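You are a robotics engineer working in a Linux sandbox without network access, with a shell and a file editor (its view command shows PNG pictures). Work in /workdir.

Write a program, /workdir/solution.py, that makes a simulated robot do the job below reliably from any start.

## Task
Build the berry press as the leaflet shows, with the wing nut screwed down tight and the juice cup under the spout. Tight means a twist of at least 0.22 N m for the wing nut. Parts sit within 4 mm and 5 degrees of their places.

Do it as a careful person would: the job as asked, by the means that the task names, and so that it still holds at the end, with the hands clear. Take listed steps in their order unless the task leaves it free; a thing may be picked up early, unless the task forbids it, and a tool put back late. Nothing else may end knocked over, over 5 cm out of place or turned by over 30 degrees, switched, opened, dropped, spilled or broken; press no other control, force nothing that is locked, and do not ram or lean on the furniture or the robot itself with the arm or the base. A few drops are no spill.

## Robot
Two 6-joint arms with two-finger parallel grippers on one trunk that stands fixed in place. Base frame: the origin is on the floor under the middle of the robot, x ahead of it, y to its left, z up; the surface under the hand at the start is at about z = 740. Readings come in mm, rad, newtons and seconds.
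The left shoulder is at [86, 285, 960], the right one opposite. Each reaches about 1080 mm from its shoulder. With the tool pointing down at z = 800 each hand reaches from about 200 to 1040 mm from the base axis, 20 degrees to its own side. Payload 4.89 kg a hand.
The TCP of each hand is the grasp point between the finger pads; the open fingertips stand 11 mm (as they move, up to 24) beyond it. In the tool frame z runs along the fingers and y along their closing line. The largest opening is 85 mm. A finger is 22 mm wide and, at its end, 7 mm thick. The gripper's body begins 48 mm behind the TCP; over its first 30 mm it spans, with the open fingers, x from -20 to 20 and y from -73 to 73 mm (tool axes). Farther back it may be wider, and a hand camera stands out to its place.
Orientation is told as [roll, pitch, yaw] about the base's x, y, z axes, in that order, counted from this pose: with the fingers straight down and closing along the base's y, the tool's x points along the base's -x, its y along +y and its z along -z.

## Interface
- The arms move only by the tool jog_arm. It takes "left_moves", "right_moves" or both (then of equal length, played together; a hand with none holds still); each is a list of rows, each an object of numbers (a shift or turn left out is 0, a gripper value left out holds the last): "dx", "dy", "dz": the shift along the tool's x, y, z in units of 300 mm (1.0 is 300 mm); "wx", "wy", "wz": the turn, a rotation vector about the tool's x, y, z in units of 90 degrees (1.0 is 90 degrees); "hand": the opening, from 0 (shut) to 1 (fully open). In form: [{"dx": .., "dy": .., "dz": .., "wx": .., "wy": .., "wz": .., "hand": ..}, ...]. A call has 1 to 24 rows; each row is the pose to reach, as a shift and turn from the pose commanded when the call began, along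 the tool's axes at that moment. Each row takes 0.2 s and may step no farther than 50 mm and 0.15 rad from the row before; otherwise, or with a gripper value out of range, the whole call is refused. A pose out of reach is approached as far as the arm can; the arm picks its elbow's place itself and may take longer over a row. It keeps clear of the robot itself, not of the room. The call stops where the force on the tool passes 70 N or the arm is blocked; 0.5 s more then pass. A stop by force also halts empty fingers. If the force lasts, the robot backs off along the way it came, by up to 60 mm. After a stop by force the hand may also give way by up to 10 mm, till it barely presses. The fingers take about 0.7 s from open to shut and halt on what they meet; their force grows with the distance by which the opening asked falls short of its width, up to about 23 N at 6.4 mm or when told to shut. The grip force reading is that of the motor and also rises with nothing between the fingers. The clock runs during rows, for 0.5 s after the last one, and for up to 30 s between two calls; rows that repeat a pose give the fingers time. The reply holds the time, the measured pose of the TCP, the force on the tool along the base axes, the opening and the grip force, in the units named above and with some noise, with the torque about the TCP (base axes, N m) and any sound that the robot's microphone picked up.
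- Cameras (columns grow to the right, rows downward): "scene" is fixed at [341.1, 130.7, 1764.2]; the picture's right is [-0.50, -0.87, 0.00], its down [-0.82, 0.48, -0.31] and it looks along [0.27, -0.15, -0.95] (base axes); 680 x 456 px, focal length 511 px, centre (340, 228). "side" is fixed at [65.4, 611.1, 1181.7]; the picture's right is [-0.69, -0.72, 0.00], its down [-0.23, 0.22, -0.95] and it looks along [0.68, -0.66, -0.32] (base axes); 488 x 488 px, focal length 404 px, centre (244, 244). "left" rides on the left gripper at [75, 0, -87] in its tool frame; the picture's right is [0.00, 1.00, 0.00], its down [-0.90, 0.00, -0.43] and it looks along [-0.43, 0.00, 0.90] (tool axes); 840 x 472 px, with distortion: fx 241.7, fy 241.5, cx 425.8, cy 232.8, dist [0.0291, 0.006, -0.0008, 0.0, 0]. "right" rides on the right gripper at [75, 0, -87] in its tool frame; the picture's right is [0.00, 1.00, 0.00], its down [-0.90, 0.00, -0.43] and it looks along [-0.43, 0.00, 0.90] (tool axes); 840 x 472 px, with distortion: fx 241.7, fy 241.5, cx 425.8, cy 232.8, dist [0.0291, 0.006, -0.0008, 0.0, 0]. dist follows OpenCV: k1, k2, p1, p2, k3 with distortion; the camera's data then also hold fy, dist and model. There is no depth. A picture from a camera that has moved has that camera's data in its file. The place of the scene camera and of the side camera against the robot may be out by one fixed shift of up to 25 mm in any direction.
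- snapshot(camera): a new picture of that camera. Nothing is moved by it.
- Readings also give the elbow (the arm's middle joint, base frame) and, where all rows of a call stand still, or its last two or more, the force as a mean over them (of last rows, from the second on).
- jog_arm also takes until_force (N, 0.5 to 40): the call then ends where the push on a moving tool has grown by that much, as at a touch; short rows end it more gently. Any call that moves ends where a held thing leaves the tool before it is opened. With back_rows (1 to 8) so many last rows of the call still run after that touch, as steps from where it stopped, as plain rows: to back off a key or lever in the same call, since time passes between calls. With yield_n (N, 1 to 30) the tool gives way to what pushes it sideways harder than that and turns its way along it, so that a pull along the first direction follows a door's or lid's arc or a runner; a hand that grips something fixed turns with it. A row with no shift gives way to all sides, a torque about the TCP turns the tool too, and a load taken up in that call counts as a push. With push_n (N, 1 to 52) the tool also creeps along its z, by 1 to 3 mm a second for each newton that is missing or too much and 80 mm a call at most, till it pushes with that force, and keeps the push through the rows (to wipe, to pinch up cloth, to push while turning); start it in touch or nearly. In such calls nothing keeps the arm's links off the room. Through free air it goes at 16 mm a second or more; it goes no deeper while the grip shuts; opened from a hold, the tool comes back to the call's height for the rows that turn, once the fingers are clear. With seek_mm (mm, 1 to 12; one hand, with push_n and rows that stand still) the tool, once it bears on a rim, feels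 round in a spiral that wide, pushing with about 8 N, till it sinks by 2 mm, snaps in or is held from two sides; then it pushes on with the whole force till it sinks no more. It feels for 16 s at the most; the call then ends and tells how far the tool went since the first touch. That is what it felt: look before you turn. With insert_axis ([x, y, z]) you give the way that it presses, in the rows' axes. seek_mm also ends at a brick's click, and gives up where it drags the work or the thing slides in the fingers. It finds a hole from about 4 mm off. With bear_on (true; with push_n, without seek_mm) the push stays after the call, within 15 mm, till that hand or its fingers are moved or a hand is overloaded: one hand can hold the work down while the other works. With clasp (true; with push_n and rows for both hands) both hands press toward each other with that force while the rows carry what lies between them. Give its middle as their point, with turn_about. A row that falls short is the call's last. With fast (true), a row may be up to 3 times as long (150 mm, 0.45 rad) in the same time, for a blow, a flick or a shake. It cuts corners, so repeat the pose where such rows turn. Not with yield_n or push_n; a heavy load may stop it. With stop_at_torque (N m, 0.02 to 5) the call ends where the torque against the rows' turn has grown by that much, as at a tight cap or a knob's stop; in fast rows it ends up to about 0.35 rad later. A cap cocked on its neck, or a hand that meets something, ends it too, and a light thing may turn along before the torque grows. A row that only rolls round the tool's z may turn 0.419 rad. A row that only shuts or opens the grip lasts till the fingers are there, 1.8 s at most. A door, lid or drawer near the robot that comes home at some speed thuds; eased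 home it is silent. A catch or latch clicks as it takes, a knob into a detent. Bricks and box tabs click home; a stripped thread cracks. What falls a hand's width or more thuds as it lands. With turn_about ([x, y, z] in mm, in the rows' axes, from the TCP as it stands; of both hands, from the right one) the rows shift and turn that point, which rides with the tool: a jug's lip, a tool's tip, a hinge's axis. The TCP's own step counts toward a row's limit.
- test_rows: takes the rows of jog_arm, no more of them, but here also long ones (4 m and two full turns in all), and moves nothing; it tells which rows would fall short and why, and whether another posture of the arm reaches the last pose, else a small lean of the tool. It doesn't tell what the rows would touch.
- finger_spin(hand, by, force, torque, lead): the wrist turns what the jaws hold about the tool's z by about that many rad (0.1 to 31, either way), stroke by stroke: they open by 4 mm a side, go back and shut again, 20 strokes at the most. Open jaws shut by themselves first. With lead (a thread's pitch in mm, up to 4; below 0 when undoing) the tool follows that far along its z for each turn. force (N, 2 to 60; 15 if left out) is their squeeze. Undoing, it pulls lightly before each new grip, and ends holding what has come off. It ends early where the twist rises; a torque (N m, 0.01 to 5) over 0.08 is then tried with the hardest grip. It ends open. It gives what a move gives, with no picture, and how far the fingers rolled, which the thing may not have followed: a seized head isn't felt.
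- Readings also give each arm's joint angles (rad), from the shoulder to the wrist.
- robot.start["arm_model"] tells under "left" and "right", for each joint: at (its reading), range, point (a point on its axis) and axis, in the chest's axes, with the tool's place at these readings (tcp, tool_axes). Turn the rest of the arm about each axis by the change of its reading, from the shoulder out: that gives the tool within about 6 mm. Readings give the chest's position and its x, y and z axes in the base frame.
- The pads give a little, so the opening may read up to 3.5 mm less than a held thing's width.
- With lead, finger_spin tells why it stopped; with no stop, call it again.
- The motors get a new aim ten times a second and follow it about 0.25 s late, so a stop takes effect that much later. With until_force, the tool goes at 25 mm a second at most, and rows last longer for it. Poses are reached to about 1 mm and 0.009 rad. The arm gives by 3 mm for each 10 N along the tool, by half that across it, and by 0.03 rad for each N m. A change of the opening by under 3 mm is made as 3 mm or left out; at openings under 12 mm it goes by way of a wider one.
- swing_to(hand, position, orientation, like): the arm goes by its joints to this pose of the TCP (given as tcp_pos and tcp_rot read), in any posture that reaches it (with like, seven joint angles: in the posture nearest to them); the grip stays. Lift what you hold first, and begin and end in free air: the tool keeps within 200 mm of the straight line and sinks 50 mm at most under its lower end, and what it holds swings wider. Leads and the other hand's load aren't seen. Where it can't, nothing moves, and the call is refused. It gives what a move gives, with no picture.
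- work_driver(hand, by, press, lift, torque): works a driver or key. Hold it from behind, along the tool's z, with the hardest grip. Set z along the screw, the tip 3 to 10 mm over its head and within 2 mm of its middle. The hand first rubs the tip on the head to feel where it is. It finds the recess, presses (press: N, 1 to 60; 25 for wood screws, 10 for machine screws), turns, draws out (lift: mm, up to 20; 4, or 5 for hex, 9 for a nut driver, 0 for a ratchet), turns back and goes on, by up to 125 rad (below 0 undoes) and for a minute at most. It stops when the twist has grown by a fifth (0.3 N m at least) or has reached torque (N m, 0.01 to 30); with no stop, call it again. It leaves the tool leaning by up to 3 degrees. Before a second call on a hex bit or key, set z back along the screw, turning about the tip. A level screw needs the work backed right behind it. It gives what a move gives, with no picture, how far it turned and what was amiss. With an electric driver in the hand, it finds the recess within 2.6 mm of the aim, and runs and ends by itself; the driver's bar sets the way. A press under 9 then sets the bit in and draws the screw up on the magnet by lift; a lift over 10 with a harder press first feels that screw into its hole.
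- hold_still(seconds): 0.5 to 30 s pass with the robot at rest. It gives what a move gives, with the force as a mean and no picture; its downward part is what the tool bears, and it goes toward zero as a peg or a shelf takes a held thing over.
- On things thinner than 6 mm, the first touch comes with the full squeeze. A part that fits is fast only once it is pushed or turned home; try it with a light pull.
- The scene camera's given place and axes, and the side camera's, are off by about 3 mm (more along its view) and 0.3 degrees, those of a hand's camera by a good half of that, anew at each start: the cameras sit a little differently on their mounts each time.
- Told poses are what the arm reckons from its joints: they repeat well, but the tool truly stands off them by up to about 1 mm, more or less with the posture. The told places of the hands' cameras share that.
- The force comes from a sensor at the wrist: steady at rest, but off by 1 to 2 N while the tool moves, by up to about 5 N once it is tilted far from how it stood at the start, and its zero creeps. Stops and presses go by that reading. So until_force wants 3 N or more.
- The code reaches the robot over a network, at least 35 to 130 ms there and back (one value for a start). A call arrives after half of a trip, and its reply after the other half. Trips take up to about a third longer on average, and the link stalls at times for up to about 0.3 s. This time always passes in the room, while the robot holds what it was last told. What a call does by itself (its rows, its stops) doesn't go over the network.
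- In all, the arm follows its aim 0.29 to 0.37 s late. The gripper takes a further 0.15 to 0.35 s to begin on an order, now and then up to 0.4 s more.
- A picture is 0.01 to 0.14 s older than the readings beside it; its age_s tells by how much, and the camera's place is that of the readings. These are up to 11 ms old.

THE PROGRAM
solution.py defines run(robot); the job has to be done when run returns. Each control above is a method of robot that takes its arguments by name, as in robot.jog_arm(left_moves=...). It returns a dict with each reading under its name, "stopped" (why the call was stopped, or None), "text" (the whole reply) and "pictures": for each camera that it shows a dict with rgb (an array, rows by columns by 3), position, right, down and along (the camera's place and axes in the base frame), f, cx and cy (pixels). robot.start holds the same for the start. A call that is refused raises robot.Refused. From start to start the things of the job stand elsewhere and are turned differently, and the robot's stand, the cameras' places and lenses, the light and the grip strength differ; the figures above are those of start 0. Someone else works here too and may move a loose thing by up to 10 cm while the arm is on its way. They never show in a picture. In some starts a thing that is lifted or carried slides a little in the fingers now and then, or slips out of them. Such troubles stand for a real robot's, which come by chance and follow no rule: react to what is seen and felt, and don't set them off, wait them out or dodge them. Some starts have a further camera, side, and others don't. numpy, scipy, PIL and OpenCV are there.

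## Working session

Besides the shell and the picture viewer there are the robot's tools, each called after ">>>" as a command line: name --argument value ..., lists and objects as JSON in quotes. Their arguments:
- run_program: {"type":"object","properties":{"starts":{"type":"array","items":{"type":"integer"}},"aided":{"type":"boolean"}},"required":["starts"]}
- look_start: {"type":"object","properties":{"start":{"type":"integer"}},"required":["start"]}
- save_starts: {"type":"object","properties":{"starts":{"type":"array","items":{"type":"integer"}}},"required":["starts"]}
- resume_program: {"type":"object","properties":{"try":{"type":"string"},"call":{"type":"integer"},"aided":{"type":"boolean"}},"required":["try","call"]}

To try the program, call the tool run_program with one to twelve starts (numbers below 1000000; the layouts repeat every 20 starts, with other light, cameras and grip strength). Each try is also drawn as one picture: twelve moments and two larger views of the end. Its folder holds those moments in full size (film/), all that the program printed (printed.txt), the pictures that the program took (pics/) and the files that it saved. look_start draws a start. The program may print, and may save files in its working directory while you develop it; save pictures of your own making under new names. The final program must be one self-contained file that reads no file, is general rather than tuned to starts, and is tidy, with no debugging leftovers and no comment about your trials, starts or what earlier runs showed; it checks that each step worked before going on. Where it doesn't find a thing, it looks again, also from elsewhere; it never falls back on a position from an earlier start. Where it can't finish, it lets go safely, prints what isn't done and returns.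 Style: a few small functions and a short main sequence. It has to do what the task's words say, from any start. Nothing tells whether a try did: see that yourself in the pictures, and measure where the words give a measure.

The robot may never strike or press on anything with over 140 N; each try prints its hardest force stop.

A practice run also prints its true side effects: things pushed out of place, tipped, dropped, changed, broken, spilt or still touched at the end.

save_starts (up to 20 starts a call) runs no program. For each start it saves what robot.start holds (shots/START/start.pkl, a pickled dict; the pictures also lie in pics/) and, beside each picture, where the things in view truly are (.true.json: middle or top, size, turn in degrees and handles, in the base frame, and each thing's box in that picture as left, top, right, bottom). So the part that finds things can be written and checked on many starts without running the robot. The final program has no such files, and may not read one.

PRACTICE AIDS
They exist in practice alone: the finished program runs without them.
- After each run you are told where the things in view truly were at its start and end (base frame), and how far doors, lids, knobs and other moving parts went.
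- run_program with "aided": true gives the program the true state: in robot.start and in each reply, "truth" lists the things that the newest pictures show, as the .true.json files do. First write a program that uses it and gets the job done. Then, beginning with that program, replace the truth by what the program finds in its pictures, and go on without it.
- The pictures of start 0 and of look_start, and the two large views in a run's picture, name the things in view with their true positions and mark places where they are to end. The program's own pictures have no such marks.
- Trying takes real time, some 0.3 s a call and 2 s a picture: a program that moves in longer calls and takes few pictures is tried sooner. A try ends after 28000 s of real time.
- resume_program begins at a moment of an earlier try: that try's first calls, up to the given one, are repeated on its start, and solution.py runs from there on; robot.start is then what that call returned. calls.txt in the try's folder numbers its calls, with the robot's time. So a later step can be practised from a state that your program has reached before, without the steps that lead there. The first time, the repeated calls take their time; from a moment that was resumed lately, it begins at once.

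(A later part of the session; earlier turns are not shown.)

```bash
cd /workdir && cat src/b_find.py src/b_stray.py src/f_run.py src/z_dev.py
```

```text
# ---------------------------------------------------------------- finding things

def best_fit(view, shape, poses, least):
    """The pose at which the shape matches best, or None if none matches well enough."""
    best = max(poses, key=lambda pose: quality(view, shape, pose, 0.15), default=None)
    return best if best is not None and quality(view, shape, best, 0.15) > least else None


def find_press(view):
    rim = np.vstack([arc(radius, z, 50) for radius, z in ((94.8, 75.4), (91.9, 75.4), (70.6, FLOOR))])
    poses = []
    for guess in Plan(view).search(lambda eye: rim, [frame((0, 0, TABLE))], 3):
        guess = spin(view, press_shape, fit([view], lambda eye: rim, guess), np.arange(0, 2 * np.pi, 0.03))
        poses.append(fit([view], press_shape, guess))
    return best_fit(view, press_shape, poses, 0.5)


def find_rack(view, sockets):
    shape = rack_shape(sockets)
    turns = [upright((0, 0, TRAY), yaw) for yaw in np.arange(-np.pi / 2, np.pi / 2, 0.035)]
    guesses = Plan(view, span=(150, 150)).search(shape, turns, 3)
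    return best_fit(view, shape, [fit([view], shape, guess) for guess in guesses], 0.45)


def resting_poses(kind):
    """The ways a part may stand: flat on the table or the tray, or tipped over the tray's edge or, if large, another part."""
    tips = [(TABLE, np.arcsin((TRAY - TABLE) / (run * max(kind.foot, 18))), 8) for run in (1.25, 1.9)]
    tips += [(TRAY - 3, tilt, 12) for tilt in (0.2, 0.33, 0.46) if kind.radius > 40]
    return [frame((0, 0, TABLE)), frame((0, 0, TRAY))] + [
        frame((0, 0, z + kind.foot * np.sin(tilt)), tilt * np.array([np.cos(way), np.sin(way), 0]))
        for z, tilt, count in tips for way in np.arange(count) * 2 * np.pi / count]


def settle(views, kind, pose):
    """Fits a loose part, as standing flat unless it is clearly tipped."""
    shape = part_shape(kind)
    if kind is NUT:
        pose = spin(views[-1], shape, pose, np.arange(0, np.pi, 0.08))
    spin_free = (1, 1, 1, 1, 1, kind is NUT)
    tipped = fit(views, shape, pose, np.multiply(LOOSE, spin_free))
    top = apply(tipped, (0, 0, kind.rings[0][1]))
    sight = top - views[-1].camera[:3, 3]
    options = [(tipped, -0.03 if norm(tilt_of(tipped)) > 4 / kind.radius else -0.15)]
    for z in (TABLE, TRAY):
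        at = top + sight * (z + kind.rings[0][1] - top[2]) / sight[2]
        options.append((fit(views, shape, upright((*at[:2], z), yaw_of(tipped)), np.multiply(FLAT, spin_free)), 0))
    return max(options, key=lambda option: option[1] + np.mean([quality(v, shape, option[0]) for v in views]))[0]


def likeness(view, kind, pose):
    """How much the picture at this pose looks like the part, by outline and colour; about 0.85 if it is there."""
    (outer, z), (inner, _) = kind.rings[:2]
    red, green, blue = view.colour(apply(pose, arc((outer + inner) / 2, z, 24)[:, 0]))
    score = quality(view, part_shape(kind), pose)
    if kind is NUT:
        ground = view.colour(apply(pose, arc(24, 0, 24)[:, 0]))[1]
        return score + 0.26 * (green < 0.65 * ground) - 0.3 * (red > 1.3 * green + 0.02)
    if kind is BOARD:  # a spacer looks like its hub, but has no disc of dark wood round it
        disc = view.colour(apply(pose, arc(35, 14, 24)[:, 0]))
        score += 0.16 * (disc[0] / disc[1] > max(1.45, 0.9 * red / green))
    if kind in (BOARD, SPACER):
        return score - 0.3 * (red < 1.25 * blue or red > 2.2 * green)
    return score - 0.3 * (red > 1.65 * blue)


def find_parts(view):
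    """The loose parts in a view, as (kind, pose); of overlapping finds the large or the better one counts."""
    plan, finds, parts = Plan(view), [], []
    for kind in KINDS:
        for guess in plan.search(top_shape(kind), resting_poses(kind), 6 if kind is SPACER else 3):
            pose = settle([view], kind, guess)
            finds.append((likeness(view, kind, pose), kind, pose))
    for score, kind, pose in sorted(finds, key=lambda find: -find[0] - (find[1].radius > 40)):
        if score > 0.7 and all(apart(pose, at) > 0.8 * (kind.foot + other.foot) for other, at in parts):
            parts.append((kind, pose))
    return parts


def find_again(views, kind, pose):
    """Fits a part anew where it was seen before; the last of the views is the new one."""
    guesses = Plan(views[-1], pose[:2, 3], (20, 20)).search(top_shape(kind), resting_poses(kind), 1)
    poses = [settle(views, kind, guess) for guess in [pose] + guesses]
    pose = max(poses, key=lambda p: np.mean([quality(v, part_shape(kind), p) for v in views]) - 0.2 * (apart(p, pose) > 5))
    if quality(views[-1], part_shape(kind), pose, 0.2) < 0.42:
        raise Trouble(f"the {kind.name} is no longer where it was seen")
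    return pose


def see_stave(view, pose, span, least):
    """Fits an upright stave near this pose; None if there is none."""
    pose = fit([view], stave_shape, slide(view, stave_shape, pose, span), (2, 2, 0, 0, 0, 0.03), (2, 1.5, 1.2))
    red, green, _ = view.colour(apply(pose, rectangle(7, 2, STAVE[2], 4, 2)[:, 0]))
    return best_fit(view, stave_shape, [pose], least) if green < red < 2.2 * green else None


def see_held_stave(view, pose):
    """How a stave has slid or swung between the pads, by the edges of its two ends."""
    pads = frame((0, 0, STAVE[2] - 8))
    ends = [line((x, -5, z), (x, 5, z), 3) for x, z in ((-11, 0.2), (-10.8, 109.8), (10.8, 109.8))]
    face = [line((-11, -5, z), (-11, 5, z), 1) for z in (5, 9, 13)]
    strokes = apply(inv(pads), np.vstack(ends + face))
    trials = np.array(list(product(np.arange(-2.5, 2.6, 0.5), [0], range(-14, 7), [0], np.arange(-0.13, 0.131, 0.005), [0])))
    moved = strokes + trials[:, None, None, :3] + np.cross(trials[:, None, None, 3:], strokes)
    contrast = view.contrast(apply(pose @ pads, moved))
    scores = contrast[:, :9].mean(1) - 0.3 * contrast[:, 9:].max(1).clip(0)
    wood = view.hue(apply(pose, line((-11, 0, 35), (-11, 0, 75), 5)[:, 0])).mean(0)
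    scores -= 3 * norm(view.hue(apply(pose @ pads, moved[:, 9:, 0])) - wood, axis=2).clip(0.03, 0.13).mean(1)
    best = trials[np.argmax(scores - abs(trials) @ (0.03, 0, 0.004, 0, 1, 0) - 0.15 * (trials[:, 2] != 0))]
    foot = apply(inv(pads), np.vstack(ends[:1] + [line((-11, y, 0), (-11, y, 60), 4) for y in (-4.9, 4.9)]))
    guess = pose @ pads @ frame(best[:3], best[3:])
    return fit([view], lambda eye: foot, guess, (0, 0, 0, 0.01, 0.01, 0), (1.5, 1.2)) @ inv(pads)


# ---------------------------------------------------------------- finding fallen parts
# A fallen part's origin is its middle.

def stave_edges():
    """Strokes along the twelve edges of a stave, the long ones first, and for each the faces that meet there."""
    strokes, faces = [], []
    for signs in sorted(product((-1, 0, 1), repeat=3), key=lambda signs: abs(signs[2])):
        if signs.count(0) == 1:
            along, count = np.equal(signs, 0), 7 if signs[2] == 0 else 1 + (signs[0] == 0)
            strokes.append(line((signs - 1.1 * along) * STAVE / 2, (signs + 1.1 * along) * STAVE / 2, count))
            faces += [signs] * count
    return np.vstack(strokes), np.array(faces)


EDGES, FACES = stave_edges()


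def on_silhouette(eye):
    return (eye[..., None, :] * FACES > STAVE / 2).sum(-1) == 1


def fallen_shape(kind):
    """The shape of a part seen from any side."""
    if kind is PLANK:
        return lambda eye: EDGES[on_silhouette(eye)]
    (radius, top), (bore, _) = kind.rings[:2]
    wing = [(13, 0, 3), (29, 0, 8), (35.6, 0, 13), (35.6, 0, 24), (29.5, 0, 28), (13, 0, 19)]
    wing = np.vstack([line(a, b, int(norm(np.subtract(a, b)) / 3)) for a, b in zip(wing, wing[1:])])

    def shape(eye):
        x, y, z = eye + kind.height / 2 * UP
        way, half = np.arctan2(y, x), np.arccos(radius / max(np.hypot(x, y), radius))
        parts = [arc(kind.foot, 0, 18) if z < 0 else arc(kind.foot, 0, 10, way, half),
                 arc(radius, top, 18) if z > top else arc(radius, top, 10, way, half)]
        if kind is NUT:
            parts += [wing * (side, 1, 1) for side in (-1, 1)]
        else:
            flank = line((kind.foot, 0, 0), (radius, 0, top), int(top / 3))
            parts += [apply(upright((0, 0, 0), way + side * half), flank) for side in (-1, 1)]
        if kind is CUP:
            parts.append(arc(radius, 36, 12, way, 0.8 * half))
        return np.vstack(parts) - kind.height / 2 * UP
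    return shape


def wooden(view, points):
    red, green, blue = np.moveaxis(sample(view.image, view.project(points)) ** 2, -1, 0)
    return (red > 1.12 * green) & (red < 2.6 * green) & (red > 1.6 * blue)


def stave_scores(views, poses):
    """How much each pose looks like a stave: edges on both sides and at the ends, and wood within."""
    turns, middles = poses[:, :3, :3].transpose(0, 2, 1), poses[:, None, :3, 3]
    strokes = (EDGES.reshape(-1, 3) @ turns + middles).reshape(len(poses), -1, 2, 3)
    spine = np.linspace(-46, 46, 7)[:, None] * UP @ turns + middles
    weights = np.where(FACES[:, 2], 3, 1)
    sums = np.zeros((3, len(poses)))
    for view in views:
        rim = on_silhouette((turns @ (view.camera[:3, 3] - middles).transpose(0, 2, 1))[..., 0])
        contrast, seen = view.contrast(strokes), view.sees(strokes[:, :, 0])
        both = np.where(rim, contrast * seen, 1)[:, :28].reshape(-1, 4, 7).min(1)
        sides = (seen | ~rim)[:, :28].reshape(-1, 4, 7).all(1) & rim[:, :28].any(1)[:, None]
        bare = view.sees(spine) & ~wooden(view, spine)
        sums += [contrast * seen * rim @ weights + 2 * (both * sides).sum(1), seen * rim @ weights + 2 * sides.sum(1), bare.sum(1)]
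    sunk, edgewise = (TABLE - 2 - strokes[..., 2].min((1, 2))).clip(0), abs(poses[:, 2, 0] * poses[:, 2, 1])
    return (sums[0] - 5 * sums[2]) / (sums[1] + 4 * len(views)) - 0.05 * sunk - 0.15 * edgewise


def bars_in(view, middle):
    """Short wooden bars in a view: for each, the ray to its middle and the normal of its plane of sight."""
    sides = np.vstack([line((-25, y, 0), (25, y, 0), 8) for y in (-0.5, 0.5)])
    poses = [upright((0, 0, TABLE + 90), yaw) @ np.diag([1, width, 1, 1])
             for yaw in np.arange(0, np.pi, 0.1) for width in (8, 10, 12.5, 15, 17.5, 20, 23, 27)]
    bars = Plan(view, middle, (230, 290)).search(lambda eye: sides, poses, 300)
    bars = [bar for bar in bars if wooden(view, apply(bar, [(x, 0, 0) for x in (-15, 0, 15)])).all()][:40]
    rays = np.array([bar[:3, 3] - view.camera[:3, 3] for bar in bars]).reshape(-1, 3)
    normals = np.cross(rays, np.array([bar[:3, 0] for bar in bars]).reshape(-1, 3))
    return [(ray / norm(ray), normal / norm(normal)) for ray, normal in zip(rays, normals)]


def crossings(a, bars_a, b, bars_b):
    """The poses of staves that would show as a bar in both of two views."""
    base = b.camera[:3, 3] - a.camera[:3, 3]
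    for (ray, normal), (other_ray, other_normal) in product(bars_a, bars_b):
        axis = np.cross(normal, other_normal)
        reach = ray * (base @ other_normal) / (ray @ other_normal + 1e-9)
        at = a.camera[:3, 3] + reach
        if norm(axis) > 0.2 and TABLE < at[2] < TABLE + 170 and norm(np.cross(reach - base, other_ray)) < 35:
            axis /= norm(axis)
            pose = frame(at)
            pose[:3, :3] = np.array([normal, np.cross(axis, normal), axis]).T
            yield pose


def fit_fallen(views, kind, pose, spread):
    """Fits a fallen part, but for its roll about its own axis, which outlines tell badly."""
    for _ in range(2):
        fitted = fit(views, fallen_shape(kind), pose, spread)
        pose = fitted @ upright((0, 0, 0), -yaw_of(inv(pose) @ fitted) * (kind is not NUT))
    return pose


def climb(views, pose, random):
    """Improves a stave's pose by ever smaller random steps."""
    for size in np.geomspace(1, 0.15, 10):
        steps = size * random.normal(size=(150, 6)) * (2.5, 2.5, 16, 0.07, 0.07, 0.5) * (random.random((150, 6)) < 0.5)
        moves = np.tile(np.eye(4), (len(steps), 1, 1))
        moves[:, :3, :3], moves[:, :3, 3] = Rotation.from_rotvec(steps[:, 3:]).as_matrix(), steps[:, :3]
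        pose = pose @ moves[stave_scores(views, pose @ moves).argmax()]
    rolled = [pose @ upright((0, 0, 0), roll) for roll in np.arctan2(pose[2, 1], pose[2, 0]) + np.arange(6) * np.pi / 6]
    poses = np.array([fit_fallen(views, PLANK, guess, (3, 3, 3, 0.1, 0.1, 0.1)) for guess in [pose] + rolled])
    return poses[stave_scores(views, poses).argmax()]


def find_fallen(views, middle):
    """Likely poses of a stave that lies, leans or stands anywhere near this place."""
    bars = [(view, bars_in(view, middle)) for view in views]
    trials = np.array([upright(along * UP, roll) for along in (-30, 0, 30) for roll in (0, 0.5, 1.05, np.pi / 2, -1.05, -0.5)])
    axes = [pose for a, b in combinations(bars, 2) for pose in crossings(*a, *b)]
    finds = []
    for first in range(0, len(axes), 100):
        poses = (np.array(axes[first:first + 100])[:, None] @ trials).reshape(-1, 4, 4)
        finds += zip(stave_scores(views, poses), poses)
    starts = []
    for _, pose in sorted(finds, key=lambda find: -find[0])[:2000]:
        if len(starts) < 16 and all(norm((pose - start)[:3, 3]) > 25 or abs(pose[:3, 2] @ start[:3, 2]) < 0.95 for start in starts):
            starts.append(pose)
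    random = np.random.default_rng(0)
    poses = [climb(views, pose, random) for pose in starts]
    return [pose @ frame(turn=(np.pi * (pose[2, 2] < 0), 0, 0)) for pose in poses]


def lying(at, yaw):
    """A pose whose x and z axes lie level."""
    return upright(at, yaw) @ frame(turn=(np.pi / 2, 0, 0))


def lying_score(views, kind, pose):
    """How much the views look like a round part on its side, by outline and colour."""
    skin = apply(pose, np.vstack([arc(kind.foot, z, 5, np.pi / 2, 0.7)[:, 0] for z in np.linspace(-0.3, 0.1, 3) * kind.height]))
    red, green, blue = np.mean([view.colour(skin) for view in views], 0)
    if kind is SPACER:
        wrong = not 1.25 * blue < red < 2.4 * green
    else:
        wrong = red > 1.6 * blue or (kind is NUT) != (green < 0.2)
    return np.mean([quality(view, fallen_shape(kind), pose, 0.5) for view in views]) - 0.3 * wrong


def find_lying(view, kind):
    """Likely poses of a round part on its side."""
    shape, poses = fallen_shape(kind), []
    turns = [lying((0, 0, z + kind.foot), yaw) for z in (TABLE, TRAY) for yaw in np.arange(0, 2 * np.pi, np.pi / 18)]
    for x, y in product((-85, 55), (-170, 0, 170)):
        for guess in Plan(view, apply(view.tool, (x, y, 0)), (75, 90)).search(shape, turns, 3):
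            poses.append(fit([view], shape, guess, (20, 20, 1, 0.1, 0.1, 0.3)))
    return poses
# ---------------------------------------------------------------- the job

def let_go(bench):
    """Puts back what the working hand still holds."""
    if bench.arm.origin is not None:
        set_down(bench, bench.arm.origin)


def achieve(bench, do, done, *arguments):
    """Makes several attempts at a step, and tells whether it is then seen to be done."""
    for _ in range(ATTEMPTS):
        attempt(do, bench, *arguments)
        attempt(let_go, bench)
        if attempt(done, bench, *arguments):
            return True
    return False


def run(robot):
    bench = Bench(robot)
    steps = [("finding the press", survey_press, lambda bench: bench.press is not None)]
    steps += [("pressing board", stack, stacked, BOARD, FLOOR)]
    steps += [(f"stave {k + 1}", set_stave, stave_set, n) for k, n in enumerate((6, 5, 7, 4, 8, 3, 9, 2, 10, 1, 11, 0))]
    steps += [("hoop", stack, stacked, HOOP, SEAT_HOOP)]
    steps += [(f"spacer {k + 1}", stack, stacked, SPACER, FLOOR + BOARD.height + k * SPACER.height) for k in range(3)]
    steps += [("washer", stack, stacked, WASHER, SEAT_NUT - WASHER.height),
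              ("wing nut", stack, stacked, NUT, SEAT_NUT + 10),
              ("tightening the nut", screw_down, screwed_down),
              ("juice cup", set_cup, cup_set)]
    while steps and achieve(bench, *steps[0][1:]):
        steps.pop(0)
    for arm in (bench.left, bench.right):
        attempt(bench.park, arm)
    print("Not done: " + ", ".join(step[0] for step in steps) if steps else "The press is built.")


# ======== dev wrapper ========
import pickle as _pk, time as _time, traceback as _tb
_N = []; _T = []; _V = []; _S = {'n': 0, 't': 0, 'truth': None, 'depth': 0}
_print = print
def _flush(): open('notes.txt', 'w').write('\n'.join(_N) + '\n')
def note(*a): _N.append('%4d %6.1f ' % (_S['n'], _S['t']) + '  ' * _S['depth'] + ' '.join(map(str, a))); _flush()
def print(*a): note('PRINT', *a); _print('%.0f' % _S['t'], *a)
def _f(x):
    if isinstance(x, np.ndarray) and x.shape == (4, 4):
        return '[%.1f %.1f %.1f y%.3f t%.3f,%.3f]' % (*x[:3, 3], yaw_of(x), *tilt_of(x)[:2])
    if isinstance(x, Kind): return x.name
    if isinstance(x, View): return 'v%d' % x.n
    if isinstance(x, Arm): return x.name
    if isinstance(x, Bench) or callable(x): return ''
    if isinstance(x, (list, tuple)): return '(' + ' '.join(map(_f, x)) + ')'
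    if isinstance(x, np.ndarray): return str(x.round(2).tolist()) if x.size < 8 else 'arr'
    if isinstance(x, float): return '%.3f' % x
    return str(x)
class _Proxy:
    def __init__(s, r): s.r = r; s.start = r.start; s.Refused = r.Refused
    def __getattr__(s, k):
        def call(**kw):
            r = getattr(s.r, k)(**kw); _S['n'] += 1; _S['t'] = r.get('time', _S['t'])
            if r.get('truth'): _S['truth'] = r['truth']
            _T.append({a: b for a, b in r.items() if a != 'pictures'})
            if k != 'snapshot':
                n = 'left' if 'left_moves' in kw else 'right'
                extra = ' / '.join(l[:70] for l in r['text'].split('\n') if l.startswith(('heard', 'stopped', 'row', 'fell')))
                if extra: note('!', n, r[n + '_tcp_pos'], 'F', r[n + '_wrist_force'], 'w', r[n + '_grip_width'], extra)
            return r
        return call
def _trace(owner, name, after=None, enter=False):
    fn = owner[name] if isinstance(owner, dict) else getattr(owner, name)
    def w(*a, **k):
        if enter: note('>', name, *map(_f, a)); _S['depth'] += 1
        try: r = fn(*a, **k)
        finally: _S['depth'] -= enter
        if after: after(r, *a, **k)
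        return r
    owner.__setitem__(name, w) if isinstance(owner, dict) else setattr(owner, name, w)
def _true(name, pose):
    ts = [t for t in _S['truth'] or [] if t['name'].startswith(name[:4])]
    if not ts: return ''
    t = min(ts, key=lambda t: norm(np.array(t['centre'][:2]) - pose[:2, 3]))
    return 'TRUE %s t%s' % (t['centre'], t['tilt'])
def _look(v, arm):
    v.n = _S['n']; _V.append(dict(n=v.n, arm=arm.name, pose=arm.pose, width=arm.width, mount=arm.mount, load=arm.load))
def _best(r, view, shape, poses, least):
    q = max([(quality(view, shape, p, .15), i) for i, p in enumerate(poses)], default=(0, None))
    note('fit', _f(view), shape.__name__[:6], '%.2f' % q[0], 'OK' if r is not None else 'NO', '' if q[1] is None else _f(poses[q[1]]))
_G = globals()
_trace(Arm, 'look', _look)
_trace(_G, 'best_fit', _best)
_trace(_G, 'find_parts', lambda r, v: note('parts', _f(v), *['%s%s %.2f' % (k.name[:4], _f(p), likeness(v, k, p)) for k, p in r]))
_trace(_G, 'find_again', lambda r, vs, k, p: note('again', _f(vs), _f(r), '%.2f' % likeness(vs[-1], k, r), _true(k.name, r)))
_trace(_G, 'survey_press', lambda r, b: note('mounts', _f(b.left.mount), _f(b.right.mount), _f(b.press)))
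_trace(_G, 'check_load', lambda r, b, k: note('load', _f(b.arm.load), _f(b.arm.pose @ b.arm.load), _true(k.name, b.arm.pose)))
_trace(Arm, 'take', lambda r, arm, p, w: note('take', _f(arm.pose), 'w', arm.width, 'load', _f(arm.load)))
_trace(Arm, 'release', lambda r, arm, o: note('release', _f(arm.pose)))
def _near(name, pose):
    ts = [t for t in _S['truth'] or [] if t['name'].startswith(name[:4])]
    if not ts: return ''
    t = min(ts, key=lambda t: norm(np.array(t['centre']) - pose[:3, 3]))
    return 'TRUE %s t%s y%s' % (t['centre'], t['tilt'], t.get('yaw'))
def _m(p): return '<%.1f %.1f %.1f az%.2f el%.1f roll%.0f>' % (*p[:3, 3], np.arctan2(p[1, 2], p[0, 2]), np.degrees(np.arcsin(p[2, 2].clip(-1, 1))), np.degrees(np.arctan2(p[2, 0], p[2, 1])))
_trace(_G, 'locate_stave', lambda r, b: note('STRAY', _m(r[0]), '%.2f' % stave_scores(r[1], r[0][None])[0], _f(r[1]), _near('stave', r[0])))
_trace(_G, 'locate_lying', lambda r, b, k, vs: note('LYING', k.name, _m(r[0]), '%.2f' % lying_score(r[1], k, r[0]), _f(r[1]), _near(k.name, r[0])))
_trace(_G, 'plan_righting', lambda r, b, w, k, p: note('PLAN none') if r is None else note('PLAN', r[0].name, 'w', r[1].width, 'c%.0f' % r[1].cost, _f(r[2] @ r[1].pose), '->', _m(r[3]), _f(r[3] @ r[1].pose)))
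_trace(_G, 'plan_drag', lambda r, *a: note('PLAN drag', r[0].name, _f(r[1]), _f(r[2])))
_trace(_G, 'way_out', lambda r, *a: note('out', _f(r)))
_trace(_G, 'stand_up', lambda r, *a: note('left as', _m(r)))
_trace(_G, 'feed', lambda r, arm, *a: note('fed', _f(arm.held)))
_trace(_G, 'achieve', lambda r, *a: note('=' * 8, r), enter=True)
_run = run
def run(robot):
    t0 = _time.time()
    try: _run(_Proxy(robot))
    except Exception: note(_tb.format_exc()); _print(_tb.format_exc()[-600:])
    finally: _pk.dump(_T, open('trace.pkl', 'wb')); _pk.dump(_V, open('views.pkl', 'wb')); _print('sim', _S['t'], 'real', round(_time.time() - t0))
```

```bash
cd /workdir && cat src/d_job.py
```

```text
# ---------------------------------------------------------------- the bench

class Bench:
    """The two arms, and what is known of the things on the table."""

    def __init__(self, robot):
        self.left, self.right = Arm(robot, "left"), Arm(robot, "right")
        self.arm = self.left  # the one at work
        self.press = self.rack = None
        self.sockets = list(SOCKETS)  # those of the rack that still hold a stave
        self.unset = len(SOCKETS)  # how many staves are not yet in the press
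        self.bodies = [cylinder(6, FLOOR, ROD_TOP)]  # what stands on the press and hides it
        self.loose = []  # the loose parts as last seen, as (kind, pose)
        self.vacated = []  # flat places that parts were taken from
        self.delivered = None  # the seat of the part that was last brought over the rod
        self.misses = []  # poses at which a fallen part could not be taken
        self.tight = False

    def place(self, x, y, z):
        """A point by its offset from the rod and its height over the table."""
        return np.array([self.press[0, 3] + x, self.press[1, 3] + y, TABLE + z])

    def on_leaflet(self, pose):
        """What seems to lie behind the press is a drawing on the leaflet."""
        return (pose[:2, 3] > self.place(160, -280, 0)[:2]).all()

    def park(self, arm):
        home = frame((480, 540 * arm.side, CLEAR + 30))
        if apart(arm.pose, home) > 10:
            arm.rise(CLEAR)
            arm.move(home)

    def use(self, arm):
        self.park(self.right if arm is self.left else self.left)
        self.arm = arm

    def travel(self, goal, opening=None, within=3.0):
        """Takes the working hand up, across and down; over the rod, if the way leads near it."""
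        arm = self.arm
        near = gap(self.press[:2, 3], arm.pose[:2, 3], goal[:2, 3]) < 190
        tilt = max(norm(tilt_of(arm.pose)), norm(tilt_of(goal)))
        height = max((CLEAR if near else 890) + 150 * max(tilt - 0.45, 0), min(arm.pose[2, 3], goal[2, 3]))
        if arm.origin is not None:
            height = max(height, (CLEAR - 35 if near else 880) + norm(arm.load[:3, 3]))
        arm.rise(height)
        over = shifted(goal, max(height - goal[2, 3], 0) * UP)
        if over[2, 3] > goal[2, 3] + 1:
            arm.move(over, opening=opening)
        arm.move(goal, opening=opening, within=within)

    def hide_press(self, view, pose):
        view.hide(apply(pose, cylinder(95, 74, 76)), TABLE + 50)
        for body in self.bodies:
            view.hide(apply(pose, body))

    def track_press(self, view):
        """Fits the press anew in this view."""
        cover = view.cover
        self.hide_press(view, self.press)
        pose = best_fit(view, press_shape, [fit([view], press_shape, self.press)], 0.5)
        if pose is None:
            view.cover = cover
            pose = find_press(view)
            if pose is not None:
                self.press = pose
            raise Trouble("the press is not where it was")
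        self.press = pose

    def overlooks(self):
        """Views of the press from above, each from another side."""
        arm = self.arm
        for turn in (0, 0.9, -0.9):
            if turn or apart(arm.pose, self.press) > 80:
                self.travel(upright(self.place(0, 0, CLEAR - TABLE), arm.bearing(self.press) + turn))
            arm.rise(CLEAR)
            view = arm.look()
            self.track_press(view)
            yield view


def gap(point, start, end):
    """How near a straight way comes to a point."""
    way = end - start
    return norm(start + way * np.clip((point - start) @ way / max(way @ way, 1e-9), 0, 1) - point)


def survey_press(bench):
    """Finds the press, and learns from it how each hand's camera sits on its mount."""
    bench.use(bench.left)
    for x, y in ((680, 170), (780, 100), (600, 300), (560, 0), (800, 330)):
        bench.left.rise(CLEAR)
        bench.left.move(frame((x, y, CLEAR + 50)), opening=85)
        bench.press = find_press(bench.left.look())
        if bench.press is not None:
            break
    else:
        raise Trouble("the press is not in sight")
    for arm in (bench.left, bench.right):
        bench.use(arm)
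        views = []
        for turn, back, z in ((0, 60, 350), (1.1, 30, 285), (-1.1, 30, 285), (-0.1, 20, 285)):
            yaw = arm.bearing(bench.press) + turn
            bench.travel(upright(bench.place(-back * np.cos(yaw), -back * np.sin(yaw), z), yaw), 85)
            views.append(arm.look())
            bench.hide_press(views[-1], bench.press)
        pose = slide(views[0], press_shape, bench.press, 6)
        for _ in range(2):
            pose = fit(views, press_shape, pose, reaches=(5, 4, 3, 2, 1.5, 1.2), calibrate=True)
            turns = [pose @ upright((0, 0, 0), k * np.pi / 6) for k in range(12 if arm is bench.left else 1)]
            pose = max(turns, key=lambda turn: sum(quality(view, press_shape, turn) for view in views))
        bench.press = pose
        if min(quality(view, press_shape, bench.press) for view in views) < 0.5:
            raise Trouble("the views of the press do not agree")


# ---------------------------------------------------------------- taking a part

def grip_on(kind, pitch):
    """The hand's pose on a part, in the part's frame, when the hand leans back by the pitch."""
    tip, sin, cos = fingertip(kind.width), np.sin(pitch), np.cos(pitch)
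    return frame(((9 - tip) * sin, -61 * (kind is HOOP), kind.clear + tip * cos + 8 * sin), (0, -pitch, 0))


def jaw_opening(kind):
    return kind.width + (26 if kind is HOOP else 18)


def hand_points(kind):
    """Points on the outside of the open gripper and its camera, the fingertips first."""
    half, tip = jaw_opening(kind) / 2, fingertip(kind.width)
    rims = [(9, half, -tip), (9, half + 10, -tip), (11, half + 15, 22 - tip), (12, half + 30, 49 - tip), (40, 70, 70)]
    points = [(x * a, y * b, z) for x, y, z in rims for a in (-1, 0, 1) for b in (-1, 1)]
    return np.array(points + list(product((-100, -55), (-25, 25), (65,))))


def crowding(view, points, obstacles):
    """How deep these points would reach into the obstacles, the tray or the table."""
    depth = sum(np.minimum(radius + 6 - norm(points[:, :2] - pose[:2, 3], axis=1), pose[2, 3] + height + 4 - points[:, 2])
                .clip(0).sum() for pose, radius, height in obstacles)
    red, green, _ = sample(view.image, view.project(points * (1, 1, 0) + (TABLE + 6) * UP)).T ** 2
    return depth + (np.where(red > 1.08 * green, TRAY, TABLE) + 1 - points[:, 2]).clip(0).sum()


def grips(arm, kind, pose, pitches):
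    """The hand poses on the part that the arm reaches, each with how awkward it is."""
    turns = np.arange(0, 2 * np.pi, np.pi / 12)
    if kind is NUT:
        turns = turns[abs(wrap(turns, np.pi)) < 0.55]
    for turn, pitch in product(turns, pitches):
        hand = pose @ upright((0, 0, 0), turn) @ grip_on(kind, pitch)
        if arm.reaches(hand) and arm.reaches(shifted(hand, 60 * UP)):
            yield hand, 25 * pitch + 3 * abs(yaw_of(hand) - yaw_of(arm.pose)) + 12 * (kind is NUT) * abs(wrap(turn, np.pi))


def parts_in_view(bench):
    """A view, and the loose parts in it."""
    view = bench.arm.look()
    bench.hide_press(view, bench.press)
    view.hide(apply(bench.press, cylinder(95, 74, ROD_TOP)))
    parts = [(kind, pose) for kind, pose in find_parts(view) if not bench.on_leaflet(pose)]
    bench.loose = parts + [old for old in bench.loose if all(apart(old[1], pose) > 20 for _, pose in parts)]
    return view, parts


def locate(bench, kind):
    """Looks for a loose part of this kind: over the tray first, then all round the press.

    A second view from aside has to confirm it. If none stands anywhere, one may lie on its side.
    """
    spots = [(-55, -420), (105, -420), (-55, -270), (105, -270), (-55, -560), (105, -560), (-130, -100)]
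    spots = [(x, y, 285) for x, y in spots + [(-100, 120), (100, 150), (-100, 300), (100, 300)]]
    spots += [(x, y, 200) for y in (-300, -450, -600) for x in (-120, 0, 105)]
    seen, bench.loose = [], []
    for x, y, z in spots:
        bench.use(bench.right if y < 0 else bench.left)
        bench.travel(frame(bench.place(x, y, z)), 85)
        view, parts = parts_in_view(bench)
        seen.append(view)
        poses = [pose for found, pose in parts if found is kind]
        if poses:
            bench.travel(frame(bench.place(x - 20, y + np.copysign(70, poses[0][1, 3] - view.tool[1, 3]), z)))
            views = [view, bench.arm.look()]
            for pose in (settle(views, kind, pose) for pose in poses):
                if min(likeness(view, kind, pose) for view in views) > 0.6:
                    return pose
    stand_up(bench, kind, *locate_lying(bench, kind, seen))
    raise Trouble(f"the {kind.name} had fallen over")


def pick(bench, kind, pose, pitches):
    """Takes up the part seen at this pose, looking ever closer in case it is moved."""
    arm = bench.arm
    yaw = arm.bearing(pose)
    z = 900 if apart(pose, bench.press) > 250 else CLEAR
    bench.travel(upright((*pose[:2, 3], z), yaw) @ frame((45, 0, 0)), 85)
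    overhead, parts = parts_in_view(bench)
    pose = min((at for found, at in parts if found is kind), key=lambda at: apart(at, pose), default=pose)
    obstacles = [(at, found.radius, found.height) for found, at in parts if apart(at, pose) > 15]
    obstacles += [(bench.press, 100, 80), (bench.press, 72, ROD_TOP + 20)]
    for look in range(2):
        options = grips(arm, kind, pose, pitches)
        options = [(cost + crowding(overhead, apply(hand, hand_points(kind)), obstacles), hand) for hand, cost in options]
        if not options:
            raise Trouble(f"the {kind.name} is out of reach")
        hand = min(options, key=lambda option: option[0])[1]
        arm.move(shifted(hand, (58 - kind.clear) * pose[:3, 2]), opening=jaw_opening(kind), within=1.0)
        if look == 0:
            pose = find_again([overhead, arm.look()], kind, pose)
    if arm.feel(hand, 5):
        arm.move(shifted(arm.pose, 1.5 * UP))
    now = find_again([arm.look()], kind, pose)
    if apart(now, pose) > 5:
        raise Trouble(f"the {kind.name} has moved")
    arm.take(pose, kind.width)
    bench.loose = [part for part in bench.loose if apart(part[1], pose) > 20]
    if norm(tilt_of(pose)) < 0.01 and kind.radius > 40:
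        bench.vacated.append(pose)
    if apart(pose, bench.press) < 128 + kind.radius:  # out from under the spout or the rim
        arm.move(shifted(arm.pose, 3 * UP))
        arm.feel(shifted(arm.pose, 25 * (pose - bench.press)[:3, 3] * (1, 1, 0) / apart(pose, bench.press)), 5)
    arm.move(shifted(arm.pose, 25 * pose[:3, 2]), arm.holding((*apply(arm.held, 45 * UP)[:2], LOW), yaw_of(arm.pose)))


def carry(bench, kind, at, yaw):
    """Brings a part to a place; low, where it cannot fall far, unless the press is in the way."""
    arm, rod = bench.arm, bench.press[:2, 3]
    low = arm.holding((*at[:2], LOW), yaw)
    hand = np.vstack([apply(pose, hand_points(kind)) for pose in arm.path([low], 20)])
    if gap(rod, arm.held[:2, 3], at[:2]) < 128 + kind.radius or norm(hand[:, :2] - rod, axis=1).min() < 85:
        return bench.travel(arm.holding(at, yaw))
    arm.move(low)
    arm.move(arm.holding(at, yaw))


def set_down(bench, hand):
    """Lowers the load at this pose of the hand until it stands, and lets it go."""
    arm = bench.arm
    bench.travel(shifted(hand, 35 * UP), within=0.7)
    for depth in range(2, 21, 3):
        if arm.feel(shifted(hand, -depth * UP), 3.5, 4):
            break
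    arm.release(min(arm.width + 16, 85))
    arm.back_off()


def free_place(bench, kind):
    """The roomiest place that both hands reach: before the press, or where a part has been taken from."""
    bench.travel(frame(bench.place(-90, -230, CLEAR - TABLE)), 85)
    parts_in_view(bench)
    return max(bench.vacated[:1] + [frame(bench.place(-150, -95, 0))],
               key=lambda place: min([apart(place, at) - other.radius - kind.radius for other, at in bench.loose] + [15]))


def fetch(bench, kind, at, heading):
    """Gets a part into a hand that reaches this place; heading gives an arm's yaw there.

    What only the right hand reaches is first set down nearer, if only the left one can deliver it.
    """
    pose = locate(bench, kind)
    choice = PITCHES[2:] if kind is CUP else PITCHES
    for ferried in (False, True):
        for arm in (bench.right, bench.left):
            pitches = [p for p in choice if arm.reaches(arm.holding(at, heading(arm), inv(grip_on(kind, p))))]
            if norm(pose[:2, 3] - arm.base[:2]) < 960 + 80 * (arm is bench.right) and any(grips(arm, kind, pose, pitches)):
                bench.use(arm)
                return pick(bench, kind, pose, pitches)
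        if ferried:
            raise Trouble(f"neither hand can take the {kind.name} to its place")
        bench.use(bench.right)
        place = free_place(bench, kind)
        pick(bench, kind, pose, PITCHES)
        set_down(bench, bench.right.holding(place[:3, 3], 0))
        pose = bench.right.parted


# ---------------------------------------------------------------- fitting a part

def check_load(bench, kind):
    """Sees, in one picture, how the part lies in the fingers and where the press stands."""
    arm, shape = bench.arm, part_shape(kind)
    view = arm.look()
    pads = arm.pose @ frame((0, 0, -15))
    rolls = np.arange(-0.05, 0.26, 0.05) if kind is HOOP else [0]
    slips = [np.r_[-drop * UP, arm.pose[:3, :2] @ (-roll, pitch)]
             for drop, roll, pitch in product(range(-2, 13, 2), rolls, np.arange(-0.15, 0.16, 0.05))]
    guesses = [nudged(pads, slip) @ inv(pads) @ arm.held for slip in slips]
    guess = max(guesses, key=lambda p: quality(view, shape, p, 0.15) - 0.3 * norm(tilt_of(p)))
    pose = best_fit(view, shape, [fit([view], shape, guess, (1.5, 1.5, 1.5, 0.03, 0.03, 0.05 * (kind is NUT)))], 0.4)
    if pose is not None:
        arm.load = inv(arm.pose) @ pose
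    if kind is not HOOP:
        arm.load[1, 3] = 0
        view.hide(apply(arm.held, cylinder(kind.radius + 1, 0, kind.height)))
    else:
        for piece in hoop_pieces(0):
            view.hide(apply(arm.held, piece))
    bench.track_press(view)


def feed(arm, at, yaw, rim, end):
    """Lowers the load past a rim to the end height; where it lands on the rim, tries a little aside."""
    rings = [(0, 0)] + [(r, a) for r, count in ((1.4, 6), (2.8, 10)) for a in np.arange(count) * 2 * np.pi / count]
    for radius, way in rings:
        x, y = at[0] + radius * np.cos(way), at[1] + radius * np.sin(way)
        arm.move(arm.holding((x, y, max(rim + 5, arm.held[2, 3])), yaw), within=0.8)
        for force in (5, 6, 7, 8, 8):
            if not arm.feel(arm.holding((x, y, end), yaw), force) or arm.held[2, 3] < min(end + 10, rim - 4):
                return
            if arm.held[2, 3] > rim - 4:
                break
        arm.move(shifted(arm.pose, 5 * UP))
    raise Trouble("the part does not go in")


def stack(bench, kind, seat):
    """Brings a round part down over the rod, to its seat or as far as the hand can follow it."""
    rim = TABLE + (STAVE_TOP if kind is HOOP else ROD_TOP)
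    fetch(bench, kind, bench.place(0, 0, ROD_TOP + 8), lambda arm: arm.bearing(bench.press))
    arm = bench.arm
    yaw = arm.bearing(bench.press)
    beside = (140 + kind.radius) * np.array([0.77, -0.64])
    carry(bench, kind, apply(bench.press, (*beside, ROD_TOP + 30)), yaw)
    bench.delivered = seat
    arm.move(arm.holding(bench.place(0, 0, ROD_TOP + 30), yaw))
    check_load(bench, kind)
    start = arm.holding(bench.place(0, 0, rim - TABLE + 8), yaw)
    arm.move(start)
    lowest = LOWEST - (start[2, 3] - rim - 8)
    feed(arm, bench.press[:2, 3], yaw, rim, max(TABLE + seat - 1, lowest))
    arm.release(kind.width + 17)


def see_seated(view, kind, goal):
    """Tells whether the part is seen to sit on the rod at this goal."""
    view.hide(apply(goal, cylinder(6.5, kind.rings[0][1], TABLE + ROD_TOP + 1 - goal[2, 3])))
    shape = part_shape(kind) if kind is NUT else top_shape(kind)
    turns = np.arange(-0.32, 0.33, 0.08) if kind is NUT else [0]
    guesses = [goal @ upright(rise * UP, turn) for rise, turn in product(range(-4, 13, 2), turns)]
    guess = max(guesses, key=lambda pose: quality(view, shape, pose, 0.15))
    pose = best_fit(view, shape, [fit([view], shape, guess, (1, 1, 2, 0.03, 0.03, 0.05 * (kind is NUT)))], 0.42 if kind is NUT else 0.46)
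    return (pose is not None and apart(pose, goal) < 3 and abs(pose - goal)[2, 3] < 4 + kind.radius / 15
            and norm(tilt_of(pose)) < 0.08)


def seated(bench, kind, seat):
    for view in bench.overlooks():
        if see_seated(view, kind, upright(bench.place(0, 0, seat), yaw_of(bench.arm.parted))):
            bench.bodies += hoop_pieces(seat) if kind is HOOP else [cylinder(kind.foot + 1, seat, seat + kind.rings[0][1])]
            return True
    return False


def stacked(bench, kind, seat):
    return bench.delivered == seat and seated(bench, kind, seat)


# ---------------------------------------------------------------- the staves

def pocket(number):
    """A stave's pose in this pocket of the press, counted from the spout."""
    return upright((0, 0, 0), number * np.pi / 6) @ upright((POCKET_RADIUS, 0, STAVE_TOP - STAVE[2]), np.pi / 2)


def locate_rack(bench):
    for x, y in ((30, 230), (-80, 290), (110, 290), (0, 150)):
        bench.travel(frame(bench.place(x, y, CLEAR - TABLE + 30)), 85)
        bench.rack = find_rack(bench.arm.look(), bench.sockets)
        if bench.rack is not None:
            return
    raise Trouble("the rack is not in sight")


def over_stave(pose, hover=28):
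    return pose @ frame((0, 0, STAVE[2] + 8 + hover))


def racked_stave(bench):
    """Hovers over the next stave in the rack, and tells how it stands."""
    if not bench.sockets:
        raise Trouble("no stave is left in the rack")
    bench.use(bench.left)
    if bench.rack is None:
        locate_rack(bench)
    socket = frame((*bench.sockets[0], 0))
    bench.travel(over_stave(bench.rack @ socket), 28)
    view, shape = bench.arm.look(), rack_shape(bench.sockets)
    bench.rack = best_fit(view, shape, [fit([view], shape, bench.rack, (2, 2, 0, 0, 0, 0.01))], 0.35)
    if bench.rack is None:
        raise Trouble("the rack has moved")
    stave = see_stave(view, bench.rack @ socket, 4, 0.3)
    return bench.rack @ socket if stave is None else stave  # where the picture is unclear, the jaws will tell


def next_stave(bench):
    """Hovers over the stave to take: a fallen one, if it can be stood up again, or else one in the rack."""
    for _ in range(3 * (len(bench.sockets) < bench.unset)):
        stave = attempt(regain_stave, bench)
        if stave is not None:
            return stave
        let_go(bench)
    return racked_stave(bench)


def take_stave(bench, stave):
    arm = bench.arm
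    arm.move(over_stave(stave, 24), within=1.0)
    if arm.feel(over_stave(stave, 0), 5):
        raise Trouble("the fingers met something beside the stave")
    bench.sockets = [socket for socket in bench.sockets if apart(bench.rack @ frame((*socket, 0)), stave) > 15]
    arm.take(stave, STAVE[1])
    arm.load = frame((arm.load[0, 3], 0, arm.load[2, 3]), (0, Rotation.from_matrix(arm.load[:3, :3]).as_rotvec()[1], 0))


def carry_round(bench, goal, yaw, radius):
    """Carries a stave low, outside the ring of pockets, to the side of the press where its goal lies."""
    arm, here = bench.arm, bench.arm.held
    low, high = TRAY + 40, TABLE + FLOOR + 18
    first = np.arctan2(*(here - bench.press)[1::-1, 3])
    sweep = wrap(np.arctan2(*(goal - bench.press)[1::-1, 3]) - first)
    way = [(*here[:2, 3], low), (here[0, 3], bench.press[1, 3] + 140, low)] if here[1, 3] > bench.press[1, 3] + 165 else []
    way += [(*(way[-1][:2] if way else here[:2, 3]), high)]
    arm.move(arm.holding(way[0], yaw_of(arm.pose)))
    goals = [arm.holding(at, yaw_of(arm.pose)) for at in way[1:]]
    for share in np.linspace(0, 1, int(abs(sweep) / 0.3) + 2):
        angle = first + share * sweep
        at = bench.place(radius * np.cos(angle), radius * np.sin(angle), high - TABLE)
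        goals.append(arm.holding(at, yaw_of(arm.pose) + share * (yaw - yaw_of(arm.pose))))
    arm.move(*goals)


def sink_stave(arm, at, yaw):
    """Lowers the stave into its pocket, stirring it if it catches in the funnel; tells whether it is in."""
    rim = TABLE + FLOOR
    arm.move(arm.holding((*at, rim + 18), yaw), within=0.9)
    end = arm.holding((*at, LOWEST + arm.load[2, 3]), yaw)
    if arm.feel(end, 5) and arm.held[2, 3] > rim - 6:
        caught = arm.held[2, 3]
        stir = [np.r_[min(a, 2.5) * np.cos(a), min(a, 2.5) * np.sin(a), -4, 0, 0, 0] for a in np.arange(1, 19) * np.pi / 6]
        arm.jog(stir + [np.r_[0, 0, -4, 0, 0, 0]] * 2)
        if caught - arm.held[2, 3] < 2.5:
            if abs(caught - rim) < 7:
                arm.load = arm.load @ frame((0, 0, rim - 0.5 - arm.held[2, 3]))
            return False
        arm.feel(shifted(arm.pose, (LOWEST - arm.pose[2, 3]) * UP), 6)
    return arm.held[2, 3] < rim - 4.5


def set_stave(bench, number):
    """Takes a stave, carries it round the press and stands it in a pocket."""
    take_stave(bench, next_stave(bench))
    arm, outside = bench.arm, pocket(number) @ frame((0, -22, 40))
    yaw = wrap(yaw_of(bench.press @ outside), np.pi)
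    carry_round(bench, bench.press @ outside, yaw, POCKET_RADIUS + 22)
    for trial in range(8):
        view = arm.look()
        arm.load = inv(arm.pose) @ see_held_stave(view, arm.held)
        view.hide(apply(arm.held, box(STAVE + 2)))
        bench.track_press(view)
        goal = bench.press @ pocket(number)
        aside = 1.3 * (trial > 1) * np.array([np.cos(2.4 * trial), np.sin(2.4 * trial)])
        if sink_stave(arm, goal[:2, 3] + aside, yaw + wrap(yaw_of(goal) - yaw, np.pi)):
            return arm.release(18)
        arm.move(shifted(arm.pose, 24 * UP))
        arm.move(arm.holding((bench.press @ outside)[:3, 3], yaw))
    raise Trouble("the stave does not go in")


def stave_set(bench, number):
    if apart(bench.left.parted, bench.press @ pocket(number)) > 8:
        return False
    for view in bench.overlooks():
        goal = bench.press @ pocket(number)
        pose = see_stave(view, goal, 8, 0.55)
        if pose is not None and apart(pose, goal) < 3.5:
            bench.bodies.append(apply(pocket(number) @ frame((0, 0, 22)), box(STAVE + (2, 2, -22))))
            bench.unset -= 1
            return True
    return False


# ---------------------------------------------------------------- the nut and the cup

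def screw_down(bench):
    """Turns the nut by half turns until it bears on the washer, then draws it tight."""
    arm = bench.left
    arm.parted = bench.arm.parted
    bench.use(arm)
    next(bench.overlooks())
    last = arm.bearing(bench.press) - np.pi / 2
    yaw = last + (yaw_of(arm.parted) - last - 0.2) % np.pi + 0.2
    hub = bench.place(0, 0, SEAT_NUT + 28.5)
    arm.move(upright((*hub[:2], CLEAR), yaw), opening=85)
    for stroke in range(20):
        arm.move(upright(hub, yaw), within=0.7)
        zero = arm.twist
        arm.grip(0)
        if abs(arm.width - NUT.width) > 4:
            arm.release(85)
            raise Trouble("the jaws did not close on the hub of the nut")
        turn = np.linspace(0, last - yaw, int((yaw - last) / 0.26) + 2)[1:]
        if arm.jog([np.r_[0, 0, 0, 0, 0, angle] for angle in turn], push_n=3, stop_at_torque=0.12):
            break
        arm.release(85)
        arm.jog([np.r_[0, 0, 0, 0, 0, angle] for angle in np.linspace(0, np.pi, 10)[1:]])
        yaw = last + np.pi
    for _ in range(40):
        if abs(arm.twist - zero) >= TIGHT:
            bench.tight = True
            break
        arm.jog([np.r_[0, 0, 0, 0, 0, -0.03]] * 2)
    arm.release(85)


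def screwed_down(bench):
    return bench.tight and seated(bench, NUT, SEAT_NUT)


def set_cup(bench):
    """Slides the cup in under the spout."""
    def heading(arm):
        inward = yaw_of(bench.press @ upright((0, 0, 0), np.pi))
        return np.clip(arm.bearing(bench.press), inward - 0.4, inward + 0.4)

    def hand(distance, z):
        return bench.arm.holding(apply(bench.press, (distance, 0, z)), heading(bench.arm))

    fetch(bench, CUP, apply(bench.press, (CUP_DISTANCE + 21, 0, 60)), heading)
    arm = bench.arm
    carry(bench, CUP, apply(bench.press, (CUP_DISTANCE + 40, 0, 130)), heading(arm))
    check_load(bench, CUP)
    arm.move(hand(CUP_DISTANCE + 22, 40), within=0.7)
    for distance, z in ((22, 15), (13, 9.5), (0, 8)):
        if arm.feel(hand(CUP_DISTANCE + distance, z), 4):
            arm.move(hand(CUP_DISTANCE + 22, 16))
            raise Trouble("the cup met something on its way in")
    arm.move(hand(CUP_DISTANCE, 8), within=0.5)
    arm.feel(hand(CUP_DISTANCE, TONGUE - 3), 3, 2)
    arm.release(72)
    arm.move(shifted(arm.pose, bench.press[:3, :3] @ (12, 0, 50)))
    arm.move(shifted(arm.pose, bench.press[:3, :3] @ (25, 0, 70)))


def cup_set(bench):
    arm = bench.arm
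    goal = bench.press @ frame((CUP_DISTANCE, 0, TONGUE))
    if apart(arm.pose, goal) > 60:
        bench.travel(upright(apply(goal, (40, 0, 160)), arm.bearing(goal)))
    view, shape = arm.look(), part_shape(CUP)
    bench.track_press(view)
    goal = bench.press @ frame((CUP_DISTANCE, 0, TONGUE))
    pose = best_fit(view, shape, [fit([view], shape, slide(view, shape, goal, 8))], 0.45)
    return pose is not None and apart(pose, goal) < 3.5
```

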